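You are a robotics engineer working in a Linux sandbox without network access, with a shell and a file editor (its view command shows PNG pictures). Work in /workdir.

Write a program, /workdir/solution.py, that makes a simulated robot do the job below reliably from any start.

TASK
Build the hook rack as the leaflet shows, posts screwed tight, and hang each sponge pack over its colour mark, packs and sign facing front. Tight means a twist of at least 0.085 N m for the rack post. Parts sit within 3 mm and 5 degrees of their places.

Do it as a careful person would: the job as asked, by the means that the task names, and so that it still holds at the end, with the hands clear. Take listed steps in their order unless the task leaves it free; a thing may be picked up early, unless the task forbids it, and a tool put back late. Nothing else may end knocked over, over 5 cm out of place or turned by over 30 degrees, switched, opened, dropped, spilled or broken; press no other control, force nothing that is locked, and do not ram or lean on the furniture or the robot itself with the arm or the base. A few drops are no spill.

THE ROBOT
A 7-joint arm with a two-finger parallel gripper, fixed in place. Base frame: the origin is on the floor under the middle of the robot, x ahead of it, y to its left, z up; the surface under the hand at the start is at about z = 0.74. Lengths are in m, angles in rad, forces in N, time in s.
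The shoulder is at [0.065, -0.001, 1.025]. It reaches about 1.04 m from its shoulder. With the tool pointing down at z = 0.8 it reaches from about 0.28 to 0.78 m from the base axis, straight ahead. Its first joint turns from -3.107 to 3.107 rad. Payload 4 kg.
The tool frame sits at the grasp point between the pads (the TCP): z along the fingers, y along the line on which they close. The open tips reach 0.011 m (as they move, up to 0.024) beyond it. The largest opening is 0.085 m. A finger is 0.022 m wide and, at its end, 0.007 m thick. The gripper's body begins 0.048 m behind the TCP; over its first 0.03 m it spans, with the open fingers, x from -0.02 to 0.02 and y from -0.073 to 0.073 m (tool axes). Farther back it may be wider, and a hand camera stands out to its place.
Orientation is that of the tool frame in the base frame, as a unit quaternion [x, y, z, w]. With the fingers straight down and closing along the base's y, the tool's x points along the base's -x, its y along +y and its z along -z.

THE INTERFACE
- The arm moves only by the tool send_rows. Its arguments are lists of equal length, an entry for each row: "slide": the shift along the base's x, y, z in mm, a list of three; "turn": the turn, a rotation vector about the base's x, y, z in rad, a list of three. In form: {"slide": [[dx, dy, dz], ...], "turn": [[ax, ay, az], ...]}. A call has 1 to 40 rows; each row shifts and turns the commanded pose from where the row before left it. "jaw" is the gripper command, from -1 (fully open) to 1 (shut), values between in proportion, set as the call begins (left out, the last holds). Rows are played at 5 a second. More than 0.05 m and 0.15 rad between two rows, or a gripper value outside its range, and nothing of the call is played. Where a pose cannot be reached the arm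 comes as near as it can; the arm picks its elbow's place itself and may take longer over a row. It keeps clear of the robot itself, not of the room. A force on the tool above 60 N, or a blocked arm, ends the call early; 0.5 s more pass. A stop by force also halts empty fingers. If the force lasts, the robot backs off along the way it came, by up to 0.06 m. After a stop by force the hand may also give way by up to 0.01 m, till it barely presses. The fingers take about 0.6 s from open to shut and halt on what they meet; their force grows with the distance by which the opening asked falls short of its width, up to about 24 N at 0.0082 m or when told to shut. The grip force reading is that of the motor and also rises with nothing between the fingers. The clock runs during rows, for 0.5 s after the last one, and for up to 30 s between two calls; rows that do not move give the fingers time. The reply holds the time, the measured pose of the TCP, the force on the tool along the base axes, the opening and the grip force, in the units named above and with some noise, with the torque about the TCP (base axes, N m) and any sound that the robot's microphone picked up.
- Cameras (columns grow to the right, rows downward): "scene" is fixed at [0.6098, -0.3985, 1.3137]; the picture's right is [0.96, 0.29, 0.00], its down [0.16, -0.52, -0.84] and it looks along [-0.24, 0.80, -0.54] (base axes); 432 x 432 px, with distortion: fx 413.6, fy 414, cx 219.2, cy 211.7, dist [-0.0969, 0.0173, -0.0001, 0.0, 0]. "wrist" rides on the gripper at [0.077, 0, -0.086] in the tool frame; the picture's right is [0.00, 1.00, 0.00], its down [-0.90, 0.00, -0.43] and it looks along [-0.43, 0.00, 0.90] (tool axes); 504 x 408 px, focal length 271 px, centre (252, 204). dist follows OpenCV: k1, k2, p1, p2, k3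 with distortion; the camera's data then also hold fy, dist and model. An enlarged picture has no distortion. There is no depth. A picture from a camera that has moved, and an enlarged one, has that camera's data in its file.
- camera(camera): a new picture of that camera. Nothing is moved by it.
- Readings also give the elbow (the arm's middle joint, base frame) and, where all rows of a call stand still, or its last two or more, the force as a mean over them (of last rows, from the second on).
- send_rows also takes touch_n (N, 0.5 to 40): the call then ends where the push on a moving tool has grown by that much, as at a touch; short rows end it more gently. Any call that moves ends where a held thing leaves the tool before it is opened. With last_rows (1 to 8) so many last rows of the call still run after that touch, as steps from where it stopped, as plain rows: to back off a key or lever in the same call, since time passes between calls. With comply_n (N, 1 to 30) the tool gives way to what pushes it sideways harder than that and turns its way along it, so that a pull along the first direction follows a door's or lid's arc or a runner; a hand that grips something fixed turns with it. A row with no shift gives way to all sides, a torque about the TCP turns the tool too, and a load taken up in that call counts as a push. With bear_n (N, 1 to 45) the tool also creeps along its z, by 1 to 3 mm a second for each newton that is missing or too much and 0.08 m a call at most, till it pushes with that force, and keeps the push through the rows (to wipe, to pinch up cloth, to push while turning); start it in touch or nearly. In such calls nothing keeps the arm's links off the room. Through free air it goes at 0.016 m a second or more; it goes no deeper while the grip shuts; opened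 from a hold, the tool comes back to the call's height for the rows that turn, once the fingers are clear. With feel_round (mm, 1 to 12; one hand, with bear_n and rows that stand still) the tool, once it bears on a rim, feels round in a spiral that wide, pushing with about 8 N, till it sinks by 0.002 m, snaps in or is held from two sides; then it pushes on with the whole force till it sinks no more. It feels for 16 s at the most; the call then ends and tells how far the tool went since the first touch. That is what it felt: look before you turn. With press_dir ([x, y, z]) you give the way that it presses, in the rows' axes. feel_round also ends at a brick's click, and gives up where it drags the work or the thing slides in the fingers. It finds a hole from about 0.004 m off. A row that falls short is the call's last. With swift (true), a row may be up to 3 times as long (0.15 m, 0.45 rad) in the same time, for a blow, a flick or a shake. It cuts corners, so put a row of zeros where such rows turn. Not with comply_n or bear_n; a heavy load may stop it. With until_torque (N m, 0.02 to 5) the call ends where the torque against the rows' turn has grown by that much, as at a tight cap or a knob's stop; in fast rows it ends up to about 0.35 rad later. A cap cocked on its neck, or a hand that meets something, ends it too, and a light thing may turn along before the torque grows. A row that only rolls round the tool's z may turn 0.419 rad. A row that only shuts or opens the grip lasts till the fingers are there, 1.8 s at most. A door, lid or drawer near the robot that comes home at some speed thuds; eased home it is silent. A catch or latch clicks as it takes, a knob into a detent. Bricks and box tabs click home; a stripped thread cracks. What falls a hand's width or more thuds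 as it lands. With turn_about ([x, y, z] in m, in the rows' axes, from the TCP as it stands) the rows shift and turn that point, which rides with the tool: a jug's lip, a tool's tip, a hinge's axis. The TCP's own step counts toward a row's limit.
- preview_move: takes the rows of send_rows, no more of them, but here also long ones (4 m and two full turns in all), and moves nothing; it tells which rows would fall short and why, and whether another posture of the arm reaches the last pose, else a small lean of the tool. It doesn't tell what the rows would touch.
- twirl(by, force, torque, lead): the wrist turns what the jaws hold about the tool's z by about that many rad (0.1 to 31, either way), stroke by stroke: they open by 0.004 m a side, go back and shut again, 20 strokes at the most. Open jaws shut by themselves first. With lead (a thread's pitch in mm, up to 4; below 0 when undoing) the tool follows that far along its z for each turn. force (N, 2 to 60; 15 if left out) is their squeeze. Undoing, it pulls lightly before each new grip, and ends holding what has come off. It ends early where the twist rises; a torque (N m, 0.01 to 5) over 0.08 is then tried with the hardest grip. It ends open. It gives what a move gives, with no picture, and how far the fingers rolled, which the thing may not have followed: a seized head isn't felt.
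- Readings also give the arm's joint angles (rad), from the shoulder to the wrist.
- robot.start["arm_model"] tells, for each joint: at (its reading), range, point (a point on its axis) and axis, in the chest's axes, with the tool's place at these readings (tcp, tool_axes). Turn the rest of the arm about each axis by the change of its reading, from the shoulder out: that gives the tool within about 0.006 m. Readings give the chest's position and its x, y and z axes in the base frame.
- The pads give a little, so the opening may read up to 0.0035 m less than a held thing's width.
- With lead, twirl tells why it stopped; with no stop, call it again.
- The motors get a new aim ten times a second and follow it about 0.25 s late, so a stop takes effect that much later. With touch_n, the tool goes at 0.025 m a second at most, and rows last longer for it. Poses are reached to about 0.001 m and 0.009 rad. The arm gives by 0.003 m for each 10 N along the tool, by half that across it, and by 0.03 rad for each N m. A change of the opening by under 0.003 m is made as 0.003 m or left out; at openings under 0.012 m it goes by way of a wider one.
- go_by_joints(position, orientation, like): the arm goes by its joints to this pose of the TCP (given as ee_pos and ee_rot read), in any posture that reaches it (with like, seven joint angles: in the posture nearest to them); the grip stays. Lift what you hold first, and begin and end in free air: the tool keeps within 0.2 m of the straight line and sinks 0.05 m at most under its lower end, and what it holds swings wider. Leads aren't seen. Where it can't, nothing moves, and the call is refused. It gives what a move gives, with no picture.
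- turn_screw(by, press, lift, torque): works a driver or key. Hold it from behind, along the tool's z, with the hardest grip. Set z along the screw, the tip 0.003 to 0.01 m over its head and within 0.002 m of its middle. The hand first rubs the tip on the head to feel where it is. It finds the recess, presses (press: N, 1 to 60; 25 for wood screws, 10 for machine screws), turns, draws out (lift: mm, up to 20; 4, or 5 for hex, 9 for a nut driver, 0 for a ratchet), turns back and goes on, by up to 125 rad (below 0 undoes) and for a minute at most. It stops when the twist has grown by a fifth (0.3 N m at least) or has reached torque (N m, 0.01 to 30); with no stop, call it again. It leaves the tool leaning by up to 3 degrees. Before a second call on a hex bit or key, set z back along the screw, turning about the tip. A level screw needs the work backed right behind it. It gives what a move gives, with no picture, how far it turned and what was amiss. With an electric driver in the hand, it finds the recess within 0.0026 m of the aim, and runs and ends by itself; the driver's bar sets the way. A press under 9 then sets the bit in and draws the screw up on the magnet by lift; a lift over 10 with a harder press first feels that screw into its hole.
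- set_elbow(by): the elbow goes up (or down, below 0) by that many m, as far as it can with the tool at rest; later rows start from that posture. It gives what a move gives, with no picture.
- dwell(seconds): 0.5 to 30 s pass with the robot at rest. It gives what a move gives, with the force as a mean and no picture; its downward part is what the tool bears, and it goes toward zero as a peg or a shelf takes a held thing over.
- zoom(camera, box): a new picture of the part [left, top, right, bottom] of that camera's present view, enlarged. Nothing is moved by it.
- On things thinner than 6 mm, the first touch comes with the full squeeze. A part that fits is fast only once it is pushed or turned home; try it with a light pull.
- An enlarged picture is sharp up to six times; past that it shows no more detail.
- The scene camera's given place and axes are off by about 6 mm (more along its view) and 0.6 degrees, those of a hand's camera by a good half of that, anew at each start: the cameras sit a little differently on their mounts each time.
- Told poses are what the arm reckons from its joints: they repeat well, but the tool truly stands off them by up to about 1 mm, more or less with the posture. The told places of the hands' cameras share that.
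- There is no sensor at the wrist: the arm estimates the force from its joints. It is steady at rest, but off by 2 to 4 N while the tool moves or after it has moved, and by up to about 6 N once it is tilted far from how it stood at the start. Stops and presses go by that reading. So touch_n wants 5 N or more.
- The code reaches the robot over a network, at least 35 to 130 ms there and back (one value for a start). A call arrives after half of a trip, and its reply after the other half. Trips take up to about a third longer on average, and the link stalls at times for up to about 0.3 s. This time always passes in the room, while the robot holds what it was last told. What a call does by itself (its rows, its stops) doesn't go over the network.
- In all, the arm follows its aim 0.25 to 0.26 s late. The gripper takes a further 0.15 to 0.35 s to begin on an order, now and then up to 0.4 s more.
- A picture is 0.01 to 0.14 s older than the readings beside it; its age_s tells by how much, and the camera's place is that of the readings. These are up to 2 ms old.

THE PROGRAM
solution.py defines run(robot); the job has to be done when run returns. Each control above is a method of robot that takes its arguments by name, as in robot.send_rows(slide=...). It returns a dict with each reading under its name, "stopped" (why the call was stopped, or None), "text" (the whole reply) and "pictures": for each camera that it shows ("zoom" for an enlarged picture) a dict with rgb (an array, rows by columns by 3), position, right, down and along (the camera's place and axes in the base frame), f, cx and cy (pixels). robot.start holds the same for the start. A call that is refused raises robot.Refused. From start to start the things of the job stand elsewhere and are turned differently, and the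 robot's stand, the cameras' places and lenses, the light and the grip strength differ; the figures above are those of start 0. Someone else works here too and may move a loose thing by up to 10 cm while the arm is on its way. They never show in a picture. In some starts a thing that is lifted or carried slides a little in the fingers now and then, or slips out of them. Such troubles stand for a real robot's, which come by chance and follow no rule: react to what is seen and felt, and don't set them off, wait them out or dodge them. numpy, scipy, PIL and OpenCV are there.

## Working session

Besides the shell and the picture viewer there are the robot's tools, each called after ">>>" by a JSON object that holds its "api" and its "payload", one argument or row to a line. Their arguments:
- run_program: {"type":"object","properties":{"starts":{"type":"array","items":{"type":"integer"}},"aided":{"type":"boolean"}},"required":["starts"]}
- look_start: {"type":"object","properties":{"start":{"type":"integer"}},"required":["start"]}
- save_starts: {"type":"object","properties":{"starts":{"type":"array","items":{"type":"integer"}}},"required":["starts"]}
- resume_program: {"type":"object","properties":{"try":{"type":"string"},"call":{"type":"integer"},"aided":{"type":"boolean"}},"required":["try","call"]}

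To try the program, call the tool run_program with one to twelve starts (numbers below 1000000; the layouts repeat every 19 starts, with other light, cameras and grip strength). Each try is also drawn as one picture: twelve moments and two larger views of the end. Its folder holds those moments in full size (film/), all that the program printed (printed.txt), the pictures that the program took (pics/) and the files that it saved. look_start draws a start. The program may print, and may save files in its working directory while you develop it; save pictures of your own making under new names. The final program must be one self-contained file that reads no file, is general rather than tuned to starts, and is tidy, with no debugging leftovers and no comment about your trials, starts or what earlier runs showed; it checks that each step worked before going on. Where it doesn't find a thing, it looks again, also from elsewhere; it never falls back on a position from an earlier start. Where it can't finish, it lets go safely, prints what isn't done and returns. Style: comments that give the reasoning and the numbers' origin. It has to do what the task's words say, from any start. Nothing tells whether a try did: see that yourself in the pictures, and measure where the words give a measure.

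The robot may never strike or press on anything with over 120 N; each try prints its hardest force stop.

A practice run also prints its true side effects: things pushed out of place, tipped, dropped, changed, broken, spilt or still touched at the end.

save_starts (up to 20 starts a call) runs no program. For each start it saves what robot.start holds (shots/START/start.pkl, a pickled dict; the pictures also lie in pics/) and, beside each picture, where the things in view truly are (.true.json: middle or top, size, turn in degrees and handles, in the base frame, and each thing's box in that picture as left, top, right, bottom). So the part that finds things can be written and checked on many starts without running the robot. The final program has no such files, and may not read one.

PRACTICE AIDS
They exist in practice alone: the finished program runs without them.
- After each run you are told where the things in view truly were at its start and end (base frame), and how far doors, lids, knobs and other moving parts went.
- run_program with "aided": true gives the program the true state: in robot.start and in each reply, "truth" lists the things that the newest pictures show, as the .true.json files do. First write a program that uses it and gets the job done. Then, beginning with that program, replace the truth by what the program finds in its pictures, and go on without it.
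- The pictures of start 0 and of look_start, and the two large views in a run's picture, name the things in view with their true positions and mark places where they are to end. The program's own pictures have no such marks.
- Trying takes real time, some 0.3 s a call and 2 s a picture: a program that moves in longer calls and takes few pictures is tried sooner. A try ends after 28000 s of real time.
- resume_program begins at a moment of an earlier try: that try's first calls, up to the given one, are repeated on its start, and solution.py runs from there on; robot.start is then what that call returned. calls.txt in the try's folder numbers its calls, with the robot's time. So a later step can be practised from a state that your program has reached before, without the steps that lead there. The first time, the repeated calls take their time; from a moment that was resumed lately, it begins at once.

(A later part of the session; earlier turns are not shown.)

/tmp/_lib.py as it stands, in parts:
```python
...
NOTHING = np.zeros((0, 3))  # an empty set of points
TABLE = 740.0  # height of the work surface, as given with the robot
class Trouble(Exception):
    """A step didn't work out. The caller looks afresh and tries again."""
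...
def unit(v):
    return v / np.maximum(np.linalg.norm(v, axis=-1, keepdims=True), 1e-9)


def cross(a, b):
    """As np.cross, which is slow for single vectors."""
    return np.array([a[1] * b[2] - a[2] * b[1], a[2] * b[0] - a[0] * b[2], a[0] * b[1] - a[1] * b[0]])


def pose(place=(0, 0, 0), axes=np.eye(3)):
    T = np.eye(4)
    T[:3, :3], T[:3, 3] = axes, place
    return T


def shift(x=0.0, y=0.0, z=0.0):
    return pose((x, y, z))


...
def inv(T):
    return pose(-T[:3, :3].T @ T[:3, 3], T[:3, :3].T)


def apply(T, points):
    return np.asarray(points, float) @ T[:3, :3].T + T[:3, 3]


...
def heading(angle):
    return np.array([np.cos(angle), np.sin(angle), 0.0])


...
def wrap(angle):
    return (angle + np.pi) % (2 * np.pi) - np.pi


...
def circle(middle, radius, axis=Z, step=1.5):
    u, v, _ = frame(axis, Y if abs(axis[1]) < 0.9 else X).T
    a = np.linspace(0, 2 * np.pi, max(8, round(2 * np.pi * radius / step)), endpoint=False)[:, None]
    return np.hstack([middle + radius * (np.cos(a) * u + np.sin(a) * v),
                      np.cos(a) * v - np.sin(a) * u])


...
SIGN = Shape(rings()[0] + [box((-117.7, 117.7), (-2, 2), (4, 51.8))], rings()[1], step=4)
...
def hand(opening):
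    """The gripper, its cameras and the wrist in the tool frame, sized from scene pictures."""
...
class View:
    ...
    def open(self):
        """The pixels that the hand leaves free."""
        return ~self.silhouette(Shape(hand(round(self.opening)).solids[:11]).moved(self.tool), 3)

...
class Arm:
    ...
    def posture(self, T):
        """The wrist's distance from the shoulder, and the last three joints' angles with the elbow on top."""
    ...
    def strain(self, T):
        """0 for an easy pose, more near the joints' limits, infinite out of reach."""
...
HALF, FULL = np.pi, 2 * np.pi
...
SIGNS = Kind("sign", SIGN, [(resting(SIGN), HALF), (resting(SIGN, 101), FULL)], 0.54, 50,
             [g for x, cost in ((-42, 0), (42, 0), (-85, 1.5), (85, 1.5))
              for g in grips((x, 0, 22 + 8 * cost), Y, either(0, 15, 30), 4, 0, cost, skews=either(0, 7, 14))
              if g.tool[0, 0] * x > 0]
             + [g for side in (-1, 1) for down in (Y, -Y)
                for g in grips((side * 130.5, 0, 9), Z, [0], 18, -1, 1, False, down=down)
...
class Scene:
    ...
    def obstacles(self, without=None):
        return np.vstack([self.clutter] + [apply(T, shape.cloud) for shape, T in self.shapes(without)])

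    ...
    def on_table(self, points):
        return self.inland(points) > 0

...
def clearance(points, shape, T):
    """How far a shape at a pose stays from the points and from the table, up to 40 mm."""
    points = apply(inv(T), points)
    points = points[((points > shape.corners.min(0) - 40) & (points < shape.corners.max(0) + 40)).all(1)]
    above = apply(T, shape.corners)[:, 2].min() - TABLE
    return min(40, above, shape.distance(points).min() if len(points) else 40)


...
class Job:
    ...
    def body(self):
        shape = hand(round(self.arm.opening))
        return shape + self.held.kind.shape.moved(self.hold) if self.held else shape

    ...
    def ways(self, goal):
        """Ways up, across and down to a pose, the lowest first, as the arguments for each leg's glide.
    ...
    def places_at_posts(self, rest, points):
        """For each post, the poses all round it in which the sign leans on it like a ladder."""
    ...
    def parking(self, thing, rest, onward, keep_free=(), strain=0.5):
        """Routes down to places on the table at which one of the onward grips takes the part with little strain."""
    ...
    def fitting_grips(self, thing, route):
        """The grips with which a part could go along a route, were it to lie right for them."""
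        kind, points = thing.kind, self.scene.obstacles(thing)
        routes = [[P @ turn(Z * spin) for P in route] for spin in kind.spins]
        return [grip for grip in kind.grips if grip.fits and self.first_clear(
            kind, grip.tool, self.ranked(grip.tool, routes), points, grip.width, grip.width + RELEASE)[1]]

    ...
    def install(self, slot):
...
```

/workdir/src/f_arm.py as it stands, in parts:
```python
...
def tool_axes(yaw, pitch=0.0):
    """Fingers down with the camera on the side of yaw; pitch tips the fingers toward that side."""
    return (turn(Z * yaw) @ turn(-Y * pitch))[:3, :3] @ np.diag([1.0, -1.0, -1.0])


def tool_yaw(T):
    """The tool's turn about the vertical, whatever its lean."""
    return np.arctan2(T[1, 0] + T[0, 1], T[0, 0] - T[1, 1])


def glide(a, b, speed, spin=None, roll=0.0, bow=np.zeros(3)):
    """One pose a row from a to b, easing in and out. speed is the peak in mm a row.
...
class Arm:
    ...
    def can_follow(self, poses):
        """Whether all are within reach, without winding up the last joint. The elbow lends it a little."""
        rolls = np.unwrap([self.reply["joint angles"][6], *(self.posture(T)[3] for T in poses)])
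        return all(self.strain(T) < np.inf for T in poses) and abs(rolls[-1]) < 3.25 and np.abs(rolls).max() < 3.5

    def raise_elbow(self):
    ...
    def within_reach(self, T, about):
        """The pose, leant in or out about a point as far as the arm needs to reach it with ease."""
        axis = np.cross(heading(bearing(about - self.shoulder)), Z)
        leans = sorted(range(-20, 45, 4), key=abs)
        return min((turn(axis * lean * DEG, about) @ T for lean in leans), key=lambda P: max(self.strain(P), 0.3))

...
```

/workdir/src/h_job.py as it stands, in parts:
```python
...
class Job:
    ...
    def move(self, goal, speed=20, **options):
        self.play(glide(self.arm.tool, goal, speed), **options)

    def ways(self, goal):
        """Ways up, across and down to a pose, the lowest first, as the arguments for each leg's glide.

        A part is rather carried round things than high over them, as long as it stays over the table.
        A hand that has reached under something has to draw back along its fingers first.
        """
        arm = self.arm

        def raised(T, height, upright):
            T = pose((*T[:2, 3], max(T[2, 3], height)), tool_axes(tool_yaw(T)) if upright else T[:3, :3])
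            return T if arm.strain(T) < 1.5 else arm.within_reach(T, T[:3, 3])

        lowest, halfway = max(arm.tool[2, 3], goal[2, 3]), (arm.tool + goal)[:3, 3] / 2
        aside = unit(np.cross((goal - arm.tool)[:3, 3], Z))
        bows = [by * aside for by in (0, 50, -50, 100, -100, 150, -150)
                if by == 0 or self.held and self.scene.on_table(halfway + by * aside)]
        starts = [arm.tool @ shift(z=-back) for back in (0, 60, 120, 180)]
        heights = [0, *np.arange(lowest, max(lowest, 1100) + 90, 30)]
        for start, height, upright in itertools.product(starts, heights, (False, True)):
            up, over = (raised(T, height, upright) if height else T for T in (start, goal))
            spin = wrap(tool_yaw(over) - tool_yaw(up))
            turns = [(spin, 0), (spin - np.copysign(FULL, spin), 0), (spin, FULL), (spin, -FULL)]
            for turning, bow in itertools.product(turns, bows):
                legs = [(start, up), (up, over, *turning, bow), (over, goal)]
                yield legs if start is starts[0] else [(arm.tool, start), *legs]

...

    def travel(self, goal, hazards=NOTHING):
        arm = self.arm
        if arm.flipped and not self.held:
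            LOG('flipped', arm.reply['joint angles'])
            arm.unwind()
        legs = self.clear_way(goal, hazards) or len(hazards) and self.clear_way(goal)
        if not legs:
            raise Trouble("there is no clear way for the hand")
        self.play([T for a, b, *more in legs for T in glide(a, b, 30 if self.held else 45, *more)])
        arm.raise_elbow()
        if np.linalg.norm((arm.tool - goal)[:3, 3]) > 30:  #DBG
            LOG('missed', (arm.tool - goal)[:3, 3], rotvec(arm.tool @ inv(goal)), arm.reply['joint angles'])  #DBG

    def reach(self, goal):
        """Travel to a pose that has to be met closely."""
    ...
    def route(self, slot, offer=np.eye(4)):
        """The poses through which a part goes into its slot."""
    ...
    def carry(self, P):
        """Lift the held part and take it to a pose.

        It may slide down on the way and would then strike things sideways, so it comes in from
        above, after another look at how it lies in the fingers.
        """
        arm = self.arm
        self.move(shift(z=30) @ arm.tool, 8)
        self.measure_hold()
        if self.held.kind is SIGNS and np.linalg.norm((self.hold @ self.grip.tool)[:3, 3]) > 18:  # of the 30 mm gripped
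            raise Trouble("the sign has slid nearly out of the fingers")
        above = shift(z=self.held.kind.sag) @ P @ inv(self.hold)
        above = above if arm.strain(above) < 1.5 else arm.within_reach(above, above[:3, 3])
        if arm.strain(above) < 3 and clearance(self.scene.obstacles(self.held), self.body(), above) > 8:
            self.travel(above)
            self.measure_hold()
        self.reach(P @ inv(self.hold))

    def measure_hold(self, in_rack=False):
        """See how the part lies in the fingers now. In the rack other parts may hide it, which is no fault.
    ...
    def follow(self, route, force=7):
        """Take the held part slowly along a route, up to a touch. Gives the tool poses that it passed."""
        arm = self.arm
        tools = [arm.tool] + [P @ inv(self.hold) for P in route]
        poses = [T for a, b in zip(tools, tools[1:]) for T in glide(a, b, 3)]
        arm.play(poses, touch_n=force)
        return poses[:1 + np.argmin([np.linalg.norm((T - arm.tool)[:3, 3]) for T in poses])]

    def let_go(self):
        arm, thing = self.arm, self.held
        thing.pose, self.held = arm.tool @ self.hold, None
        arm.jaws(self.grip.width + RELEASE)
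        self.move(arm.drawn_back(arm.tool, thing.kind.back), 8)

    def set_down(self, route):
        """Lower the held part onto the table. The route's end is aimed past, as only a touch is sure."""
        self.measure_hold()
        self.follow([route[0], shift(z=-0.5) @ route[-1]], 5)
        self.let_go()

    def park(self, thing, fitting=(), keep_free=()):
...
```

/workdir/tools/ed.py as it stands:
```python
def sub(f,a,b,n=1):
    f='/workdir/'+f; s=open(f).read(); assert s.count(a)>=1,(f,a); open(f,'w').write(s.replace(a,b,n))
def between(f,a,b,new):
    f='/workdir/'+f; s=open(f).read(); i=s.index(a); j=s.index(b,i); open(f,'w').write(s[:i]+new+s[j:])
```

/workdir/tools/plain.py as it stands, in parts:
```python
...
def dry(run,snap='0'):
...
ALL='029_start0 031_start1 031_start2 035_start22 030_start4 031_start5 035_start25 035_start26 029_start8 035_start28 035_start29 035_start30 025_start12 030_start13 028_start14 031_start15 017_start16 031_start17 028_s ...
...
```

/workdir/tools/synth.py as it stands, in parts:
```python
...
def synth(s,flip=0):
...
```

```bash
cd /workdir && cat tools/drops.py; (timeout 500 python3 tools/drops.py sign 0 10 > /tmp/m1.txt &  timeout 500 python3 tools/drops.py sign 10 20 > /tmp/m2.txt; wait); cat /tmp/m1.txt /tmp/m2.txt | cut -c1-200
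```

```text
__name__='x'
exec(open('/workdir/tools/synth.py').read())
class Dry(Job):
    def confirm(s,t,again): return True
    def pick(s,t,g,start): s.held,s.grip=t,g; s.trace.append(f"{t.kind.name[0]}{np.degrees(np.arccos(-(start@g.take)[2,2])):.0f}")
    def carry(s,P): pass
    def set_down(s,route):
        t=s.held; t.pose=route[-1]; s.trace[-1]+=f">{np.degrees(np.arccos(t.pose[2,2].clip(-1,1))):.0f}"
        if t.kind is BARS and -0.8<t.pose[2,2]<-0.3:
            t.pose=pose((*t.pose[:2,3],TABLE))@turn(Z*bearing(t.pose[:3,0]))@turn(Z*HALF*(t.pose[2,1]<0))@resting(BAR,90)
        s.held=None
    def push(s,t,way,inward,*a):
        start=inward[-1]
        s.trace.append(f"S{np.linalg.norm(way):.0f}/{np.degrees(np.arccos(-start[2,2])):.0f}"); P=pose(way)@t.pose; t.pose=P
        if (np.abs(apply(inv(s.scene.base),t.middle)[:2])>(145,60)).any(): t.pose=shift(z=TABLE-t.solid.corners[:,2].min())@P
        t.pose=t.settled(BASE.moved(s.scene.base).solids[:1]); s.trace[-1]+=str(apply(inv(s.scene.base),t.middle).round().astype(int).tolist()).replace(' ','')
def attempt(job,slot,thing):
    for _ in range(6):
        route=job.route(slot); plan=job.plan(thing,[route],True)
        if plan: job.trace.append('fit'); return True
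        cloud=thing.kind.shape.cloud[::4]
        if not (job.clear_round(np.vstack([apply(P,cloud) for P in route]),8,thing) or job.park(thing,job.fitting_grips(thing,route)) or job.clear_round(apply(thing.pose,cloud),60,thing) or (hasattr(job,'shove') and job.shove(thing))): return False
    return False
def case(seed,names):
    rng=np.random.default_rng(seed); job=synth(int(rng.integers(19))); job.__class__=Dry; job.trace=[]; sc=job.scene
    B=sc.base; far=job.farthest_stud(B)
    if far>REACH: sc.base=B=B@shift(y=-(far-REACH+25))
    idx=rng.choice([i for i,s in enumerate(SLOTS) if s.kind.name in names])
    for slot in SLOTS[:idx]:
        t=job.candidates(slot)[0]; sc.loose.remove(t); sc.fitted[slot.name]=t; t.pose=job.route(slot)[-1]@(turn(X*3*DEG) if slot.kind is HOOKS else np.eye(4))
    slot=SLOTS[idx]; t=job.candidates(slot)[0]; a=t.middle; b=apply(job.route(slot)[0 if t.kind is PACKS else -1],t.kind.middle); pts=sc.obstacles(t)
    for _ in range(300):
        u=np.clip(rng.uniform(-0.2,1.4),0,1); p=a+u*(b-a)+rng.normal(size=3)*(25+25*(t.kind is POSTS))
        rest=t.kind.rests[rng.integers(1,len(t.kind.rests))][0]
        yaw=rng.uniform(0,FULL) if t.kind not in (BARS,SIGNS) else bearing(B[:3,0])+rng.normal()*0.15+HALF*rng.integers(2)
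        rest=shift(*-apply(rest,t.kind.middle)[:2])@rest
        if t.kind is SIGNS and rng.random()<.5: rest=rest@turn(Z*HALF)
        P=pose((*p[:2],TABLE))@turn(Z*yaw)@rest; c=apply(inv(B),apply(P,t.kind.shape.corners))
        on=(np.abs(c[:,:2])<(145,60)).all(1)
        if on.all(): P=shift(z=PLATE)@P
        elif on.any(): continue
        if t.kind.shape.distance(apply(inv(shift(z=1.5)@P),pts)).min()>0.8 and sc.on_table(apply(P,t.kind.shape.corners)).all(): break
    t.pose=P
    return job,slot,t
if sys.argv[0].endswith('drops.py'):
    names=sys.argv[1].split(','); bad=0
    for seed in range(int(sys.argv[2]),int(sys.argv[3])):
        t0=time.time(); job,slot,t=case(seed,names); where=apply(inv(job.scene.base),t.middle).round().astype(int); tilt=np.degrees(np.arccos(t.pose[2,2]))
        ok=attempt(job,slot,t); bad+=not ok
        if not ok or len(sys.argv)>4 or any(x[0]=='S' for x in job.trace): print(seed,slot.name,where,round(tilt),*job.trace,'' if ok else 'FAIL',f'{time.time()-t0:.0f}s',flush=True)
    print(names,'failed',bad)
['sign'] failed 0
['sign'] failed 0
```

```bash
cd /workdir && python3 - <<'EOF'
s=open('/workdir/tools/drops.py').read()
case=s[s.index('def case'):s.index('if sys.argv[0]')].replace("job=synth(int(rng.integers(19))); job.__class__=Dry; job.trace=[];","job=dry(ALL[int(rng.integers(19))]);")
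open('/workdir/tools/drops2.py','w').write('''"""drops2.py KINDS a b : random resting poses after a drop, with the real ways."""
exec(open('/workdir/tools/plain.py').read())
import traceback
'''+case+'''
if sys.argv[0].endswith('drops2.py'):
    names=sys.argv[1].split(','); bad=0
    for seed in range(int(sys.argv[2]),int(sys.argv[3])):
        t0=time.time(); job,slot,t=case(seed,names); where=apply(inv(job.scene.base),t.middle).round().astype(int); tilt=np.degrees(np.arccos(t.pose[2,2]))
        try: job.install(slot); msg=''
        except Trouble as e: bad+=1; msg=f"{e} {[f.name for f in traceback.extract_tb(e.__traceback__)][2:]}"
        if msg or len(sys.argv)>4: print(seed,slot.name,where,round(tilt),*job.trace,msg,f'{time.time()-t0:.0f}s',flush=True)
    print(names,'failed',bad)
''')
EOF
(timeout 560 python3 tools/drops2.py sign 0 12 > /tmp/m1.txt 2>&1 &  timeout 560 python3 tools/drops2.py sign 12 24 > /tmp/m2.txt 2>&1; wait); cat /tmp/m1.txt /tmp/m2.txt | cut -c1-200
```

```text
0 sign [34 97  7] 101 si11>50 si50 there is no clear way for the hand ['carry', 'travel'] 106s
2 sign [   4 -122    7] 101 si11 there is no clear way for the hand ['park', 'carry', 'reach', 'travel'] 188s
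3 sign [-24 -92   7] 101 si11 there is no clear way for the hand ['park', 'carry', 'reach', 'travel'] 170s
16 sign [ 2  6 19] 101 si19 there is no clear way for the hand ['park', 'carry', 'reach', 'travel'] 64s
20 sign [ 88 120   7] 101 si11>50 there is no clear way for the hand ['pick', 'pick', 'reach', 'travel'] 48s
22 sign [ -61 -135    8] 101 si11 there is no clear way for the hand ['park', 'carry', 'reach', 'travel'] 191s
```

```bash
cd /workdir && cat > /tmp/w1.py <<'EOF'
exec(open('/workdir/tools/drops2.py').read())
_cw=Job.clear_way; _ways=Job.ways
class Slow(Exception): pass
def ways(s,goal):
    for legs in _ways(s,goal):
        if time.time()-s.t0>8: raise Slow
        yield legs
def cw(s,goal,hazards=NOTHING):
    s.t0=time.time()
    try: r=_cw(s,goal,hazards)
    except Slow: r=None
    if r is None:
        a=s.arm; pts=s.scene.obstacles(s.held); body=s.body()
        print(s.trace,'roll',round(a.reply['joint angles'][6],2))
        for T in (a.tool,goal):
            print(' at',apply(inv(s.scene.base),T[:3,3]).round(),'z',T[:3,2]@s.scene.base[:3,:3],np.array(a.posture(T)),'strain',np.array([a.strain(shift(z=z)@T) for z in range(0,300,40)]))
            print('   hand',[round(clearance(pts,hand(round(a.opening)),shift(z=z)@T)) for z in range(0,240,20)],'part',s.held and [round(clearance(pts,SIGN,shift(z=z)@T@s.hold)) for z in range(0,240,20)])
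        raise Trouble('x')
    return r
Job.ways=ways; Job.clear_way=cw
for seed in map(int,sys.argv[1:]):
    job,slot,t=case(seed,['sign']); print('seed',seed)
    try: job.install(slot); print('ok',job.trace)
    except Trouble as e: pass
EOF
(python3 /tmp/w1.py 0 2 3 > /tmp/m1.txt 2>&1 & python3 /tmp/w1.py 16 20 22 > /tmp/m2.txt 2>&1; wait); cat /tmp/m1.txt /tmp/m2.txt | cut -c1-200
```

```text
seed 0
['si11'] roll -1.26
 at [165.  93.  65.] z [ 0.01 -0.19 -0.98] [468.07  -0.09   0.5   -1.26] strain [0.02 0.   0.   0.   0.   0.   0.   0.  ]
   hand [17, 21, 24, 27, 33, 39, 40, 40, 40, 40, 40, 40] part [22, 33, 33, 32, 24, 23, 24, 33, 40, 40, 40, 40]
 at [200. 135.  60.] z [-0.64  0.1  -0.77] [521.78   0.7    1.12  -0.91] strain [0.   0.   0.   0.   0.   0.   0.   0.22]
   hand [19, 38, 40, 40, 40, 40, 40, 40, 40, 40, 40, 40] part [3, 3, 2, 2, 0, 5, 17, 33, 40, 40, 40, 40]
seed 2
['si11'] roll -0.62
 at [130. -88.  65.] z [-0.03  0.19 -0.98] [500.12  -0.23   0.62  -0.62] strain [0. 0. 0. 0. 0. 0. 0. 0.]
   hand [33, 40, 40, 40, 40, 40, 40, 40, 40, 40, 40, 40] part [26, 40, 40, 40, 40, 40, 40, 40, 40, 40, 40, 40]
 at [ -71. -142.   60.] z [-0.64  0.02 -0.77] [485.72  -0.66   1.09  -2.11] strain [0.   0.   0.   0.   0.08 0.17 0.26 0.61]
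   hand [31, 40, 40, 40, 40, 40, 40, 40, 40, 40, 40, 40] part [3, -2, -2, -2, -1, -2, 5, 25, 40, 40, 40, 40]
seed 3
['si11'] roll -0.92
 at [106. -85.  65.] z [ 0.01  0.19 -0.98] [483.44  -0.18   0.55  -0.92] strain [0. 0. 0. 0. 0. 0. 0. 0.]
   hand [22, 27, 30, 36, 40, 40, 40, 40, 40, 40, 40, 40] part [22, 40, 40, 40, 40, 40, 40, 40, 40, 40, 40, 40]
 at [ -71. -142.   60.] z [-0.64  0.02 -0.77] [485.72  -0.66   1.09  -2.11] strain [0.   0.   0.   0.   0.08 0.17 0.26 0.61]
   hand [31, 40, 40, 40, 40, 40, 40, 40, 40, 40, 40, 40] part [3, -2, -2, -2, -1, -2, 5, 25, 40, 40, 40, 40]
seed 16
['si19'] roll -0.79
 at [-126.  -37.   78.] z [ 0.29 -0.12 -0.95] [584.63  -0.4    0.95  -0.79] strain [0.   0.   0.   0.   0.   0.   0.   0.19]
   hand [8, 10, 11, 17, 25, 34, 40, 40, 40, 40, 40, 40] part [-1, -2, -2, -2, -3, -2, 4, 14, 33, 40, 40, 40]
 at [211.  99.  60.] z [-0.23 -0.63 -0.74] [425.95   1.41   0.71  -0.65] strain [0.22 0.   0.   0.   0.   0.   0.   0.  ]
   hand [30, 40, 40, 40, 40, 40, 40, 40, 40, 40, 40, 40] part [2, 3, 2, 0, -2, 5, 17, 32, 40, 40, 40, 40]
seed 20
['si11>50'] roll 0.32
 at [ 87. 150. 143.] z [-0.04 -0.26 -0.97] [432.1   -0.11   0.53   0.32] strain [0. 0. 0. 0. 0. 0. 0. 0.]
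   hand [40, 40, 40, 40, 40, 40, 40, 40, 40, 40, 40, 40] part None
 at [88. 84. 65.] z [ 0.8  -0.22 -0.56] [607.4   -0.85   1.44  -1.87] strain [0.   0.   0.   0.   0.09 0.26 0.45 0.66]
   hand [7, 4, 8, 23, 24, 26, 29, 40, 40, 40, 40, 40] part None
seed 22
['si11'] roll -2.22
 at [-185.  -93.   66.] z [ 0.05  0.19 -0.98] [511.09   0.17   0.61  -2.22] strain [0. 0. 0. 0. 0. 0. 0. 0.]
   hand [38, 40, 40, 40, 40, 40, 40, 40, 40, 40, 40, 40] part [30, 40, 40, 40, 40, 40, 40, 40, 40, 40, 40, 40]
 at [-152. -124.   61.] z [ 0.63  0.13 -0.77] [550.71   0.73   1.13  -0.8 ] strain [0.   0.   0.   0.   0.   0.   0.   0.17]
   hand [31, 40, 40, 40, 40, 40, 40, 40, 40, 40, 40, 40] part [3, 2, 2, 2, 1, 5, 18, 33, 40, 40, 40, 40]
```

```bash
cd /workdir && cp -r src /tmp/src_037 && cat > /tmp/e4.py <<'EOF'
exec(open('/workdir/tools/ed.py').read())
between('src/h_job.py','    def ways(self, goal):','    def travel(self','''    def ways(self, start, goal, clear):
        """Clear ways up, across and down between two poses, the lowest first, as the arguments for each leg's glide.

        A part is rather carried round things than high over them, as long as it stays over the table.
        """
        arm = self.arm

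        def raised(T, height, upright):
            T = pose((*T[:2, 3], max(T[2, 3], height)), tool_axes(tool_yaw(T)) if upright else T[:3, :3])
            return T if arm.strain(T) < 1.5 else arm.within_reach(T, T[:3, 3])

        lowest, halfway = max(start[2, 3], goal[2, 3]), (start + goal)[:3, 3] / 2
        aside = unit(np.cross((goal - start)[:3, 3], Z))
        bows = [by * aside for by in (0, 50, -50, 100, -100, 150, -150)
                if by == 0 or self.held and self.scene.on_table(halfway + by * aside)]
        for height, upright in [(0, False), *itertools.product(np.arange(lowest, max(lowest, 1100) + 90, 30), (0, 1))]:
            up, over = (raised(T, height, upright) if height else T for T in (start, goal))
            rise, fall = glide(start, up, 25), glide(over, goal, 25)
            spin = wrap(tool_yaw(over) - tool_yaw(up))
            turns = [(spin, 0), (spin - np.copysign(FULL, spin), 0), (spin, FULL), (spin, -FULL)]
            for turning, bow in itertools.product(turns, bows) if clear(rise + fall) else []:
                across = glide(up, over, 25, *turning, bow)
                if arm.can_follow(rise + across + fall) and clear(across):
                    yield [(start, up), (up, over, *turning, bow), (over, goal)]

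    def exits(self, T, clear):
        """For a hand that is under something: poses back along its fingers, or aside, from which it can rise."""
        near = [T @ shift(z=-back) for back in (60, 120, 180)]
        near += [pose(by * heading(angle)) @ T for by in (40, 80, 130) for angle in np.arange(12) * FULL / 12]
        return list(itertools.islice((E for E in near if self.arm.strain(E) < np.inf
                                      and clear(glide(T, E, 15) + glide(E, shift(z=150) @ E, 25))), 2))

    def clear_way(self, goal, hazards=NOTHING):
        """The lowest way to a pose that passes well clear of everything, and of some further points; or None.

        If it can, it also leaves room for the held part to slide or swing down in the fingers.
        """
        here, body = self.arm.tool, self.body()
        points = np.vstack([self.scene.obstacles(self.held), hazards]) if self.scene else NOTHING
        ends = [(T[:3, 3], min(8, clearance(points, body, T) - 1.5)) for T in (here, goal)]
        if ends[1][1] < -0.5:
            return None

        def roomy(T):
            # Near its ends a way may be as tight as they are.
            wanted = min(20, *(room + max(0, np.linalg.norm(T[:3, 3] - end) - 90) / 4 for end, room in ends))
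            lower = min(sag, *(np.linalg.norm(T[:2, 3] - end[:2]) for end, _ in ends))
            return clearance(points, body, T) >= wanted and all(
                clearance(points, self.held.kind.shape, shift(z=-by) @ T @ self.hold) > 2
                for by in np.arange(lower, 10, -15))

        def clear(poses):
            return all(map(roomy, poses))

        for sag in (self.held.kind.sag, 0) if self.held else (0,):
            for legs in self.ways(here, goal, clear):
                return legs
        for start, end in list(itertools.product(*([T, *self.exits(T, clear)] for T in (here, goal))))[1:]:
            for legs in self.ways(start, end, clear):
                return [(here, start), *legs, (end, goal)]
        return None

''')
sub('src/f_arm.py','''        return all(self.strain(T) < np.inf for T in poses) and abs(rolls[-1]) < 3.25 and np.abs(rolls).max() < 3.5
''','''        # It may set out from a pose that is a little past what is taken to be within reach.
        first = next((i for i, T in enumerate(poses[:8]) if self.strain(T) < np.inf), 0)
        return (abs(rolls[-1]) < 3.25 and np.abs(rolls).max() < 3.5
                and all(self.strain(T) < np.inf for T in poses[first:]))
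''')
sub('src/h_job.py','''        arm = self.arm
        self.move(shift(z=30) @ arm.tool, 8)
        self.measure_hold()
''','''        arm, points = self.arm, self.scene.obstacles(self.held)
        lifts = [shift(z=by) @ arm.tool for by in (30, 20, 12)]  # less if it lies under the packs
        self.move(max(lifts, key=lambda T: clearance(points, self.body(), T) > 1), 8)
        self.measure_hold()
''')
sub('src/h_job.py','''clearance(self.scene.obstacles(self.held), self.body(), above) > 8:''','''clearance(points, self.body(), above) > 8:''')
sub('src/h_job.py','''        self.follow([route[0], shift(z=-0.5) @ route[-1]], 5)
        self.let_go()
''','''        end = shift(z=-0.5) @ route[-1]
        self.follow([route[0], end], 5)
        if (self.arm.tool @ self.hold - end)[2, 3] > 3:  # so early a touch may be the error of the force's estimate
            self.follow([end], 5)
        self.let_go()
''')
EOF
python3 /tmp/e4.py; (timeout 570 python3 tools/drops2.py sign 0 20 > /tmp/m1.txt 2>&1 &  timeout 570 python3 tools/drops2.py sign 20 40 > /tmp/m2.txt 2>&1; wait); cat /tmp/m1.txt /tmp/m2.txt | cut -c1-200
```

```text
2 sign [   4 -122    7] 101 si11 there is no clear way for the hand ['park', 'carry', 'reach', 'travel'] 20s
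3 sign [-24 -92   7] 101 si11 there is no clear way for the hand ['park', 'carry', 'reach', 'travel'] 20s
8 sign [ -61 -134    8] 101 si11 there is no clear way for the hand ['park', 'carry', 'reach', 'travel'] 17s
23 sign [ -3 -24  20] 101 S160 si11>101 si11>101 si11>101 si11>101 si16>101 no grip takes the sign to its place [] 93s
24 sign [ -19 -117    7] 101 si11 there is no clear way for the hand ['park', 'carry', 'reach', 'travel'] 18s
27 sign [-9 94  8] 101 si19>101 si11>101 si11>101 si11>101 si11>101 si11>101 no grip takes the sign to its place [] 69s
32 sign [29 97  7] 101 si11 there is no clear way for the hand ['park', 'carry', 'reach', 'travel'] 49s
```

```bash
cd /workdir && sed -i 's/s.t0>8/s.t0>40/' /tmp/w1.py && (python3 /tmp/w1.py 2 32 > /tmp/m1.txt 2>&1 & cat > /tmp/w2.py <<'EOF'
exec(open('/workdir/tools/drops2.py').read())
ims=[]
for seed in (2,23,27,32):
    job,slot,t=case(seed,['sign']); sc=job.scene; pts=sc.obstacles(t); fitting=job.fitting_grips(t,job.route(slot)); B=inv(sc.base)
    im=np.full((480,700,3),255,np.uint8)
    def px(p): q=apply(B,p); return np.int32(np.column_stack([350+q[:,0]*.8,240-q[:,1]*.8]))
    for q,z in zip(px(pts),pts[:,2]): cv2.circle(im,q,0,(120,120,120) if z<775 else (0,0,0),-1)
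    cv2.polylines(im,[px(np.column_stack([sc.ground,np.full(len(sc.ground),TABLE)]))],True,(0,160,0))
    for rest in SIGNS.props:
        allp=[P for l in job.places_at_posts(rest,pts) for P in l]; ok=[[r[-1] for r in job.parking(t,rest,fitting,(),s)] for s in (.5,2.5)]
        print(seed,len(fitting),len(allp),[len(o) for o in ok])
        for L,c in ((allp,(255,200,200)),(ok[1],(0,200,255)),(ok[0],(0,0,255))):
            for P in L: cv2.polylines(im,[px(apply(P,[(-130,0,0),(130,0,0)]))],False,c)
    print('shoulder',apply(B,job.arm.shoulder)); ims.append(im)
cv2.imwrite('/workdir/view/a.png',np.vstack([np.hstack(ims[:2]),np.hstack(ims[2:])]))
EOF
python3 /tmp/w2.py; wait); cat /tmp/m1.txt | cut -c1-200
```

```text
2 128 77 [53, 68]
2 128 77 [58, 68]
shoulder [-139.63 -552.22  284.83]
23 136 20 [10, 19]
23 136 20 [10, 19]
shoulder [  54.94 -528.75  286.3 ]
27 136 20 [10, 19]
27 136 20 [10, 19]
shoulder [  54.94 -528.75  286.3 ]
32 110 50 [20, 20]
32 110 50 [14, 16]
shoulder [244.84 604.41 284.76]
seed 2
Traceback (most recent call last):
  File "/tmp/w1.py", line 23, in <module>
    try: job.install(slot); print('ok',job.trace)
         ~~~~~~~~~~~^^^^^^
  File "/tmp/_lib.py", line 2137, in install
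    thing = self.locate(slot)
  File "/tmp/_lib.py", line 1713, in locate
    if self.confirm(thing, attempt > 0):
       ~~~~~~~~~~~~^^^^^^^^^^^^^^^^^^^^
  File "<string>", line 16, in confirm
  File "/tmp/_lib.py", line 1641, in close_ups
    self.look_from(thing.middle, out, aside, 220, pitch)
    ~~~~~~~~~~~~~~^^^^^^^^^^^^^^^^^^^^^^^^^^^^^^^^^^^^^^
  File "/tmp/_lib.py", line 1558, in look_from
    self.travel(T, hazards)
    ~~~~~~~~~~~^^^^^^^^^^^^
  File "/tmp/_lib.py", line 1525, in travel
    legs = self.clear_way(goal, hazards) or len(hazards) and self.clear_way(goal)
           ~~~~~~~~~~~~~~^^^^^^^^^^^^^^^
  File "/tmp/w1.py", line 10, in cw
    try: r=_cw(s,goal,hazards)
           ~~~^^^^^^^^^^^^^^^^
  File "/tmp/_lib.py", line 1513, in clear_way
    for legs in self.ways(here, goal, clear):
                ~~~~~~~~~^^^^^^^^^^^^^^^^^^^
TypeError: ways() takes 2 positional arguments but 4 were given
```

View /workdir/view/a.png

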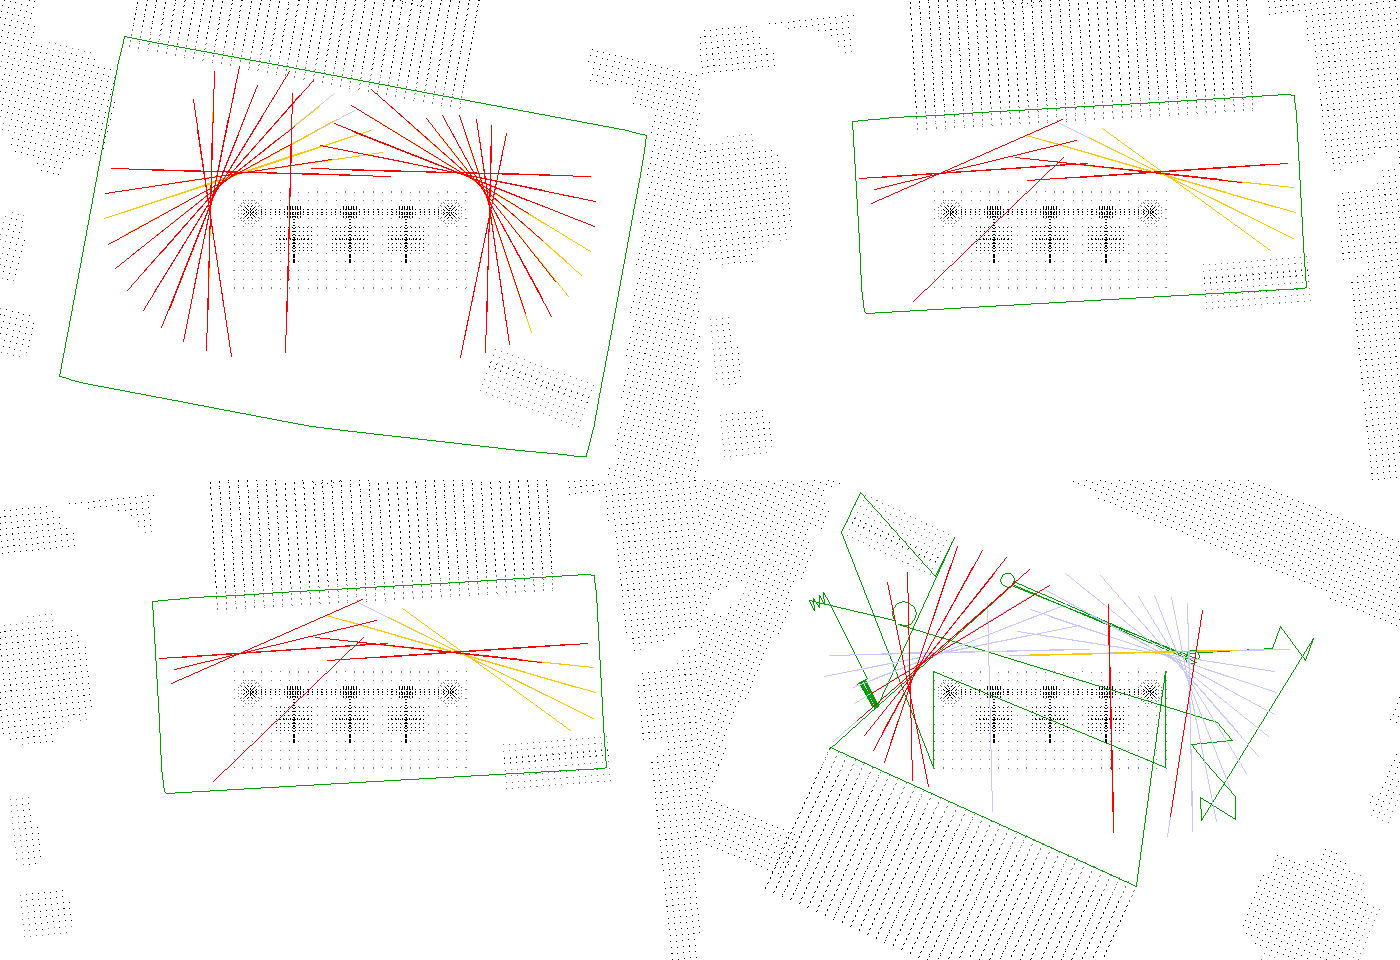

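```bash
cd /workdir && ls && wc -l src/*.py && cat tools/final.py | head -80
```

```text
cal0.npy
cal17.npy
pics
runs
shots
solution.py
src
start0
tools
view
    93 src/a_head.py
   135 src/b_shape.py
    83 src/c_models.py
   192 src/d_vision.py
   236 src/e_find.py
   185 src/f_arm.py
   466 src/g_scene.py
   957 src/h_job.py
    12 src/i_run.py
    76 src/y_debug.py
    27 src/z_run.py
  2462 total
"""final.py [out]: the tidy single file, without any development aid."""
import ast,glob,re,sys
src=''.join(open(f).read() for f in sorted(glob.glob('/workdir/src/[a-x]_*.py')))
lines=[l for l in src.split('\n') if not re.match(r'\s*(LOG|MARK|KEEP|SNAP)\(',l) and '#DBG' not in l]
text=re.sub(r'\n{4,}','\n\n\n','\n'.join(l.rstrip() for l in lines))
text=re.sub(r'\n+(# -{20,})',r'\n\n\n\1',text).rstrip()+'\n'
tree=ast.parse(text)
for i,l in enumerate(text.split('\n'),1):
    if len(l)>120: print('LONG',i,len(l),l.strip()[:70])
    if re.search(r'\b(LOG|MARK|KEEP|SNAP|desc|_tb|_ST|open|pickle)\(',l): print('LEFT',i,l.strip()[:70])
# names that are defined but never read
loads={n.id for n in ast.walk(tree) if isinstance(n,ast.Name) and isinstance(n.ctx,ast.Load)}|{n.attr for n in ast.walk(tree) if isinstance(n,ast.Attribute) and isinstance(n.ctx,ast.Load)}
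for n in ast.walk(tree):
    name=n.name if isinstance(n,(ast.FunctionDef,ast.ClassDef)) else n.id if isinstance(n,ast.Name) and isinstance(n.ctx,ast.Store) else n.attr if isinstance(n,ast.Attribute) and isinstance(n.ctx,ast.Store) else None
    if name and name not in loads and not name.startswith('_') and name!='run': print('UNUSED',n.lineno,name)
import builtins
top={n.id for s in tree.body if not isinstance(s,(ast.FunctionDef,ast.ClassDef)) for n in ast.walk(s) if isinstance(n,ast.Name) and isinstance(n.ctx,ast.Store) and n.id.isupper()}|{s.name for s in tree.body if isinstance(s,(ast.FunctionDef,ast.ClassDef))}|{(a.asname or a.name) for s in tree.body if isinstance(s,(ast.Import,ast.ImportFrom)) for a in s.names}|set(dir(builtins))
for f in [s for s in tree.body if isinstance(s,ast.FunctionDef)]+[m for c in tree.body if isinstance(c,ast.ClassDef) for m in c.body if isinstance(m,ast.FunctionDef)]:
    st={n.id for n in ast.walk(f) if isinstance(n,ast.Name) and isinstance(n.ctx,ast.Store)}|{a.arg for a in ast.walk(f) if isinstance(a,ast.arg)}|{n.name for n in ast.walk(f) if isinstance(n,ast.FunctionDef) and n is not f}
    ld={n.id for n in ast.walk(f) if isinstance(n,ast.Name) and isinstance(n.ctx,ast.Load)}
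    for v in st-ld-{'_','self'}: print('UNUSED local',f.name,v)
    for v in ld-st-top: print('UNDEFINED',f.name,v)
open(sys.argv[1] if len(sys.argv)>1 else '/workdir/solution.py','w').write(text); print(text.count('\n'),'lines')
```

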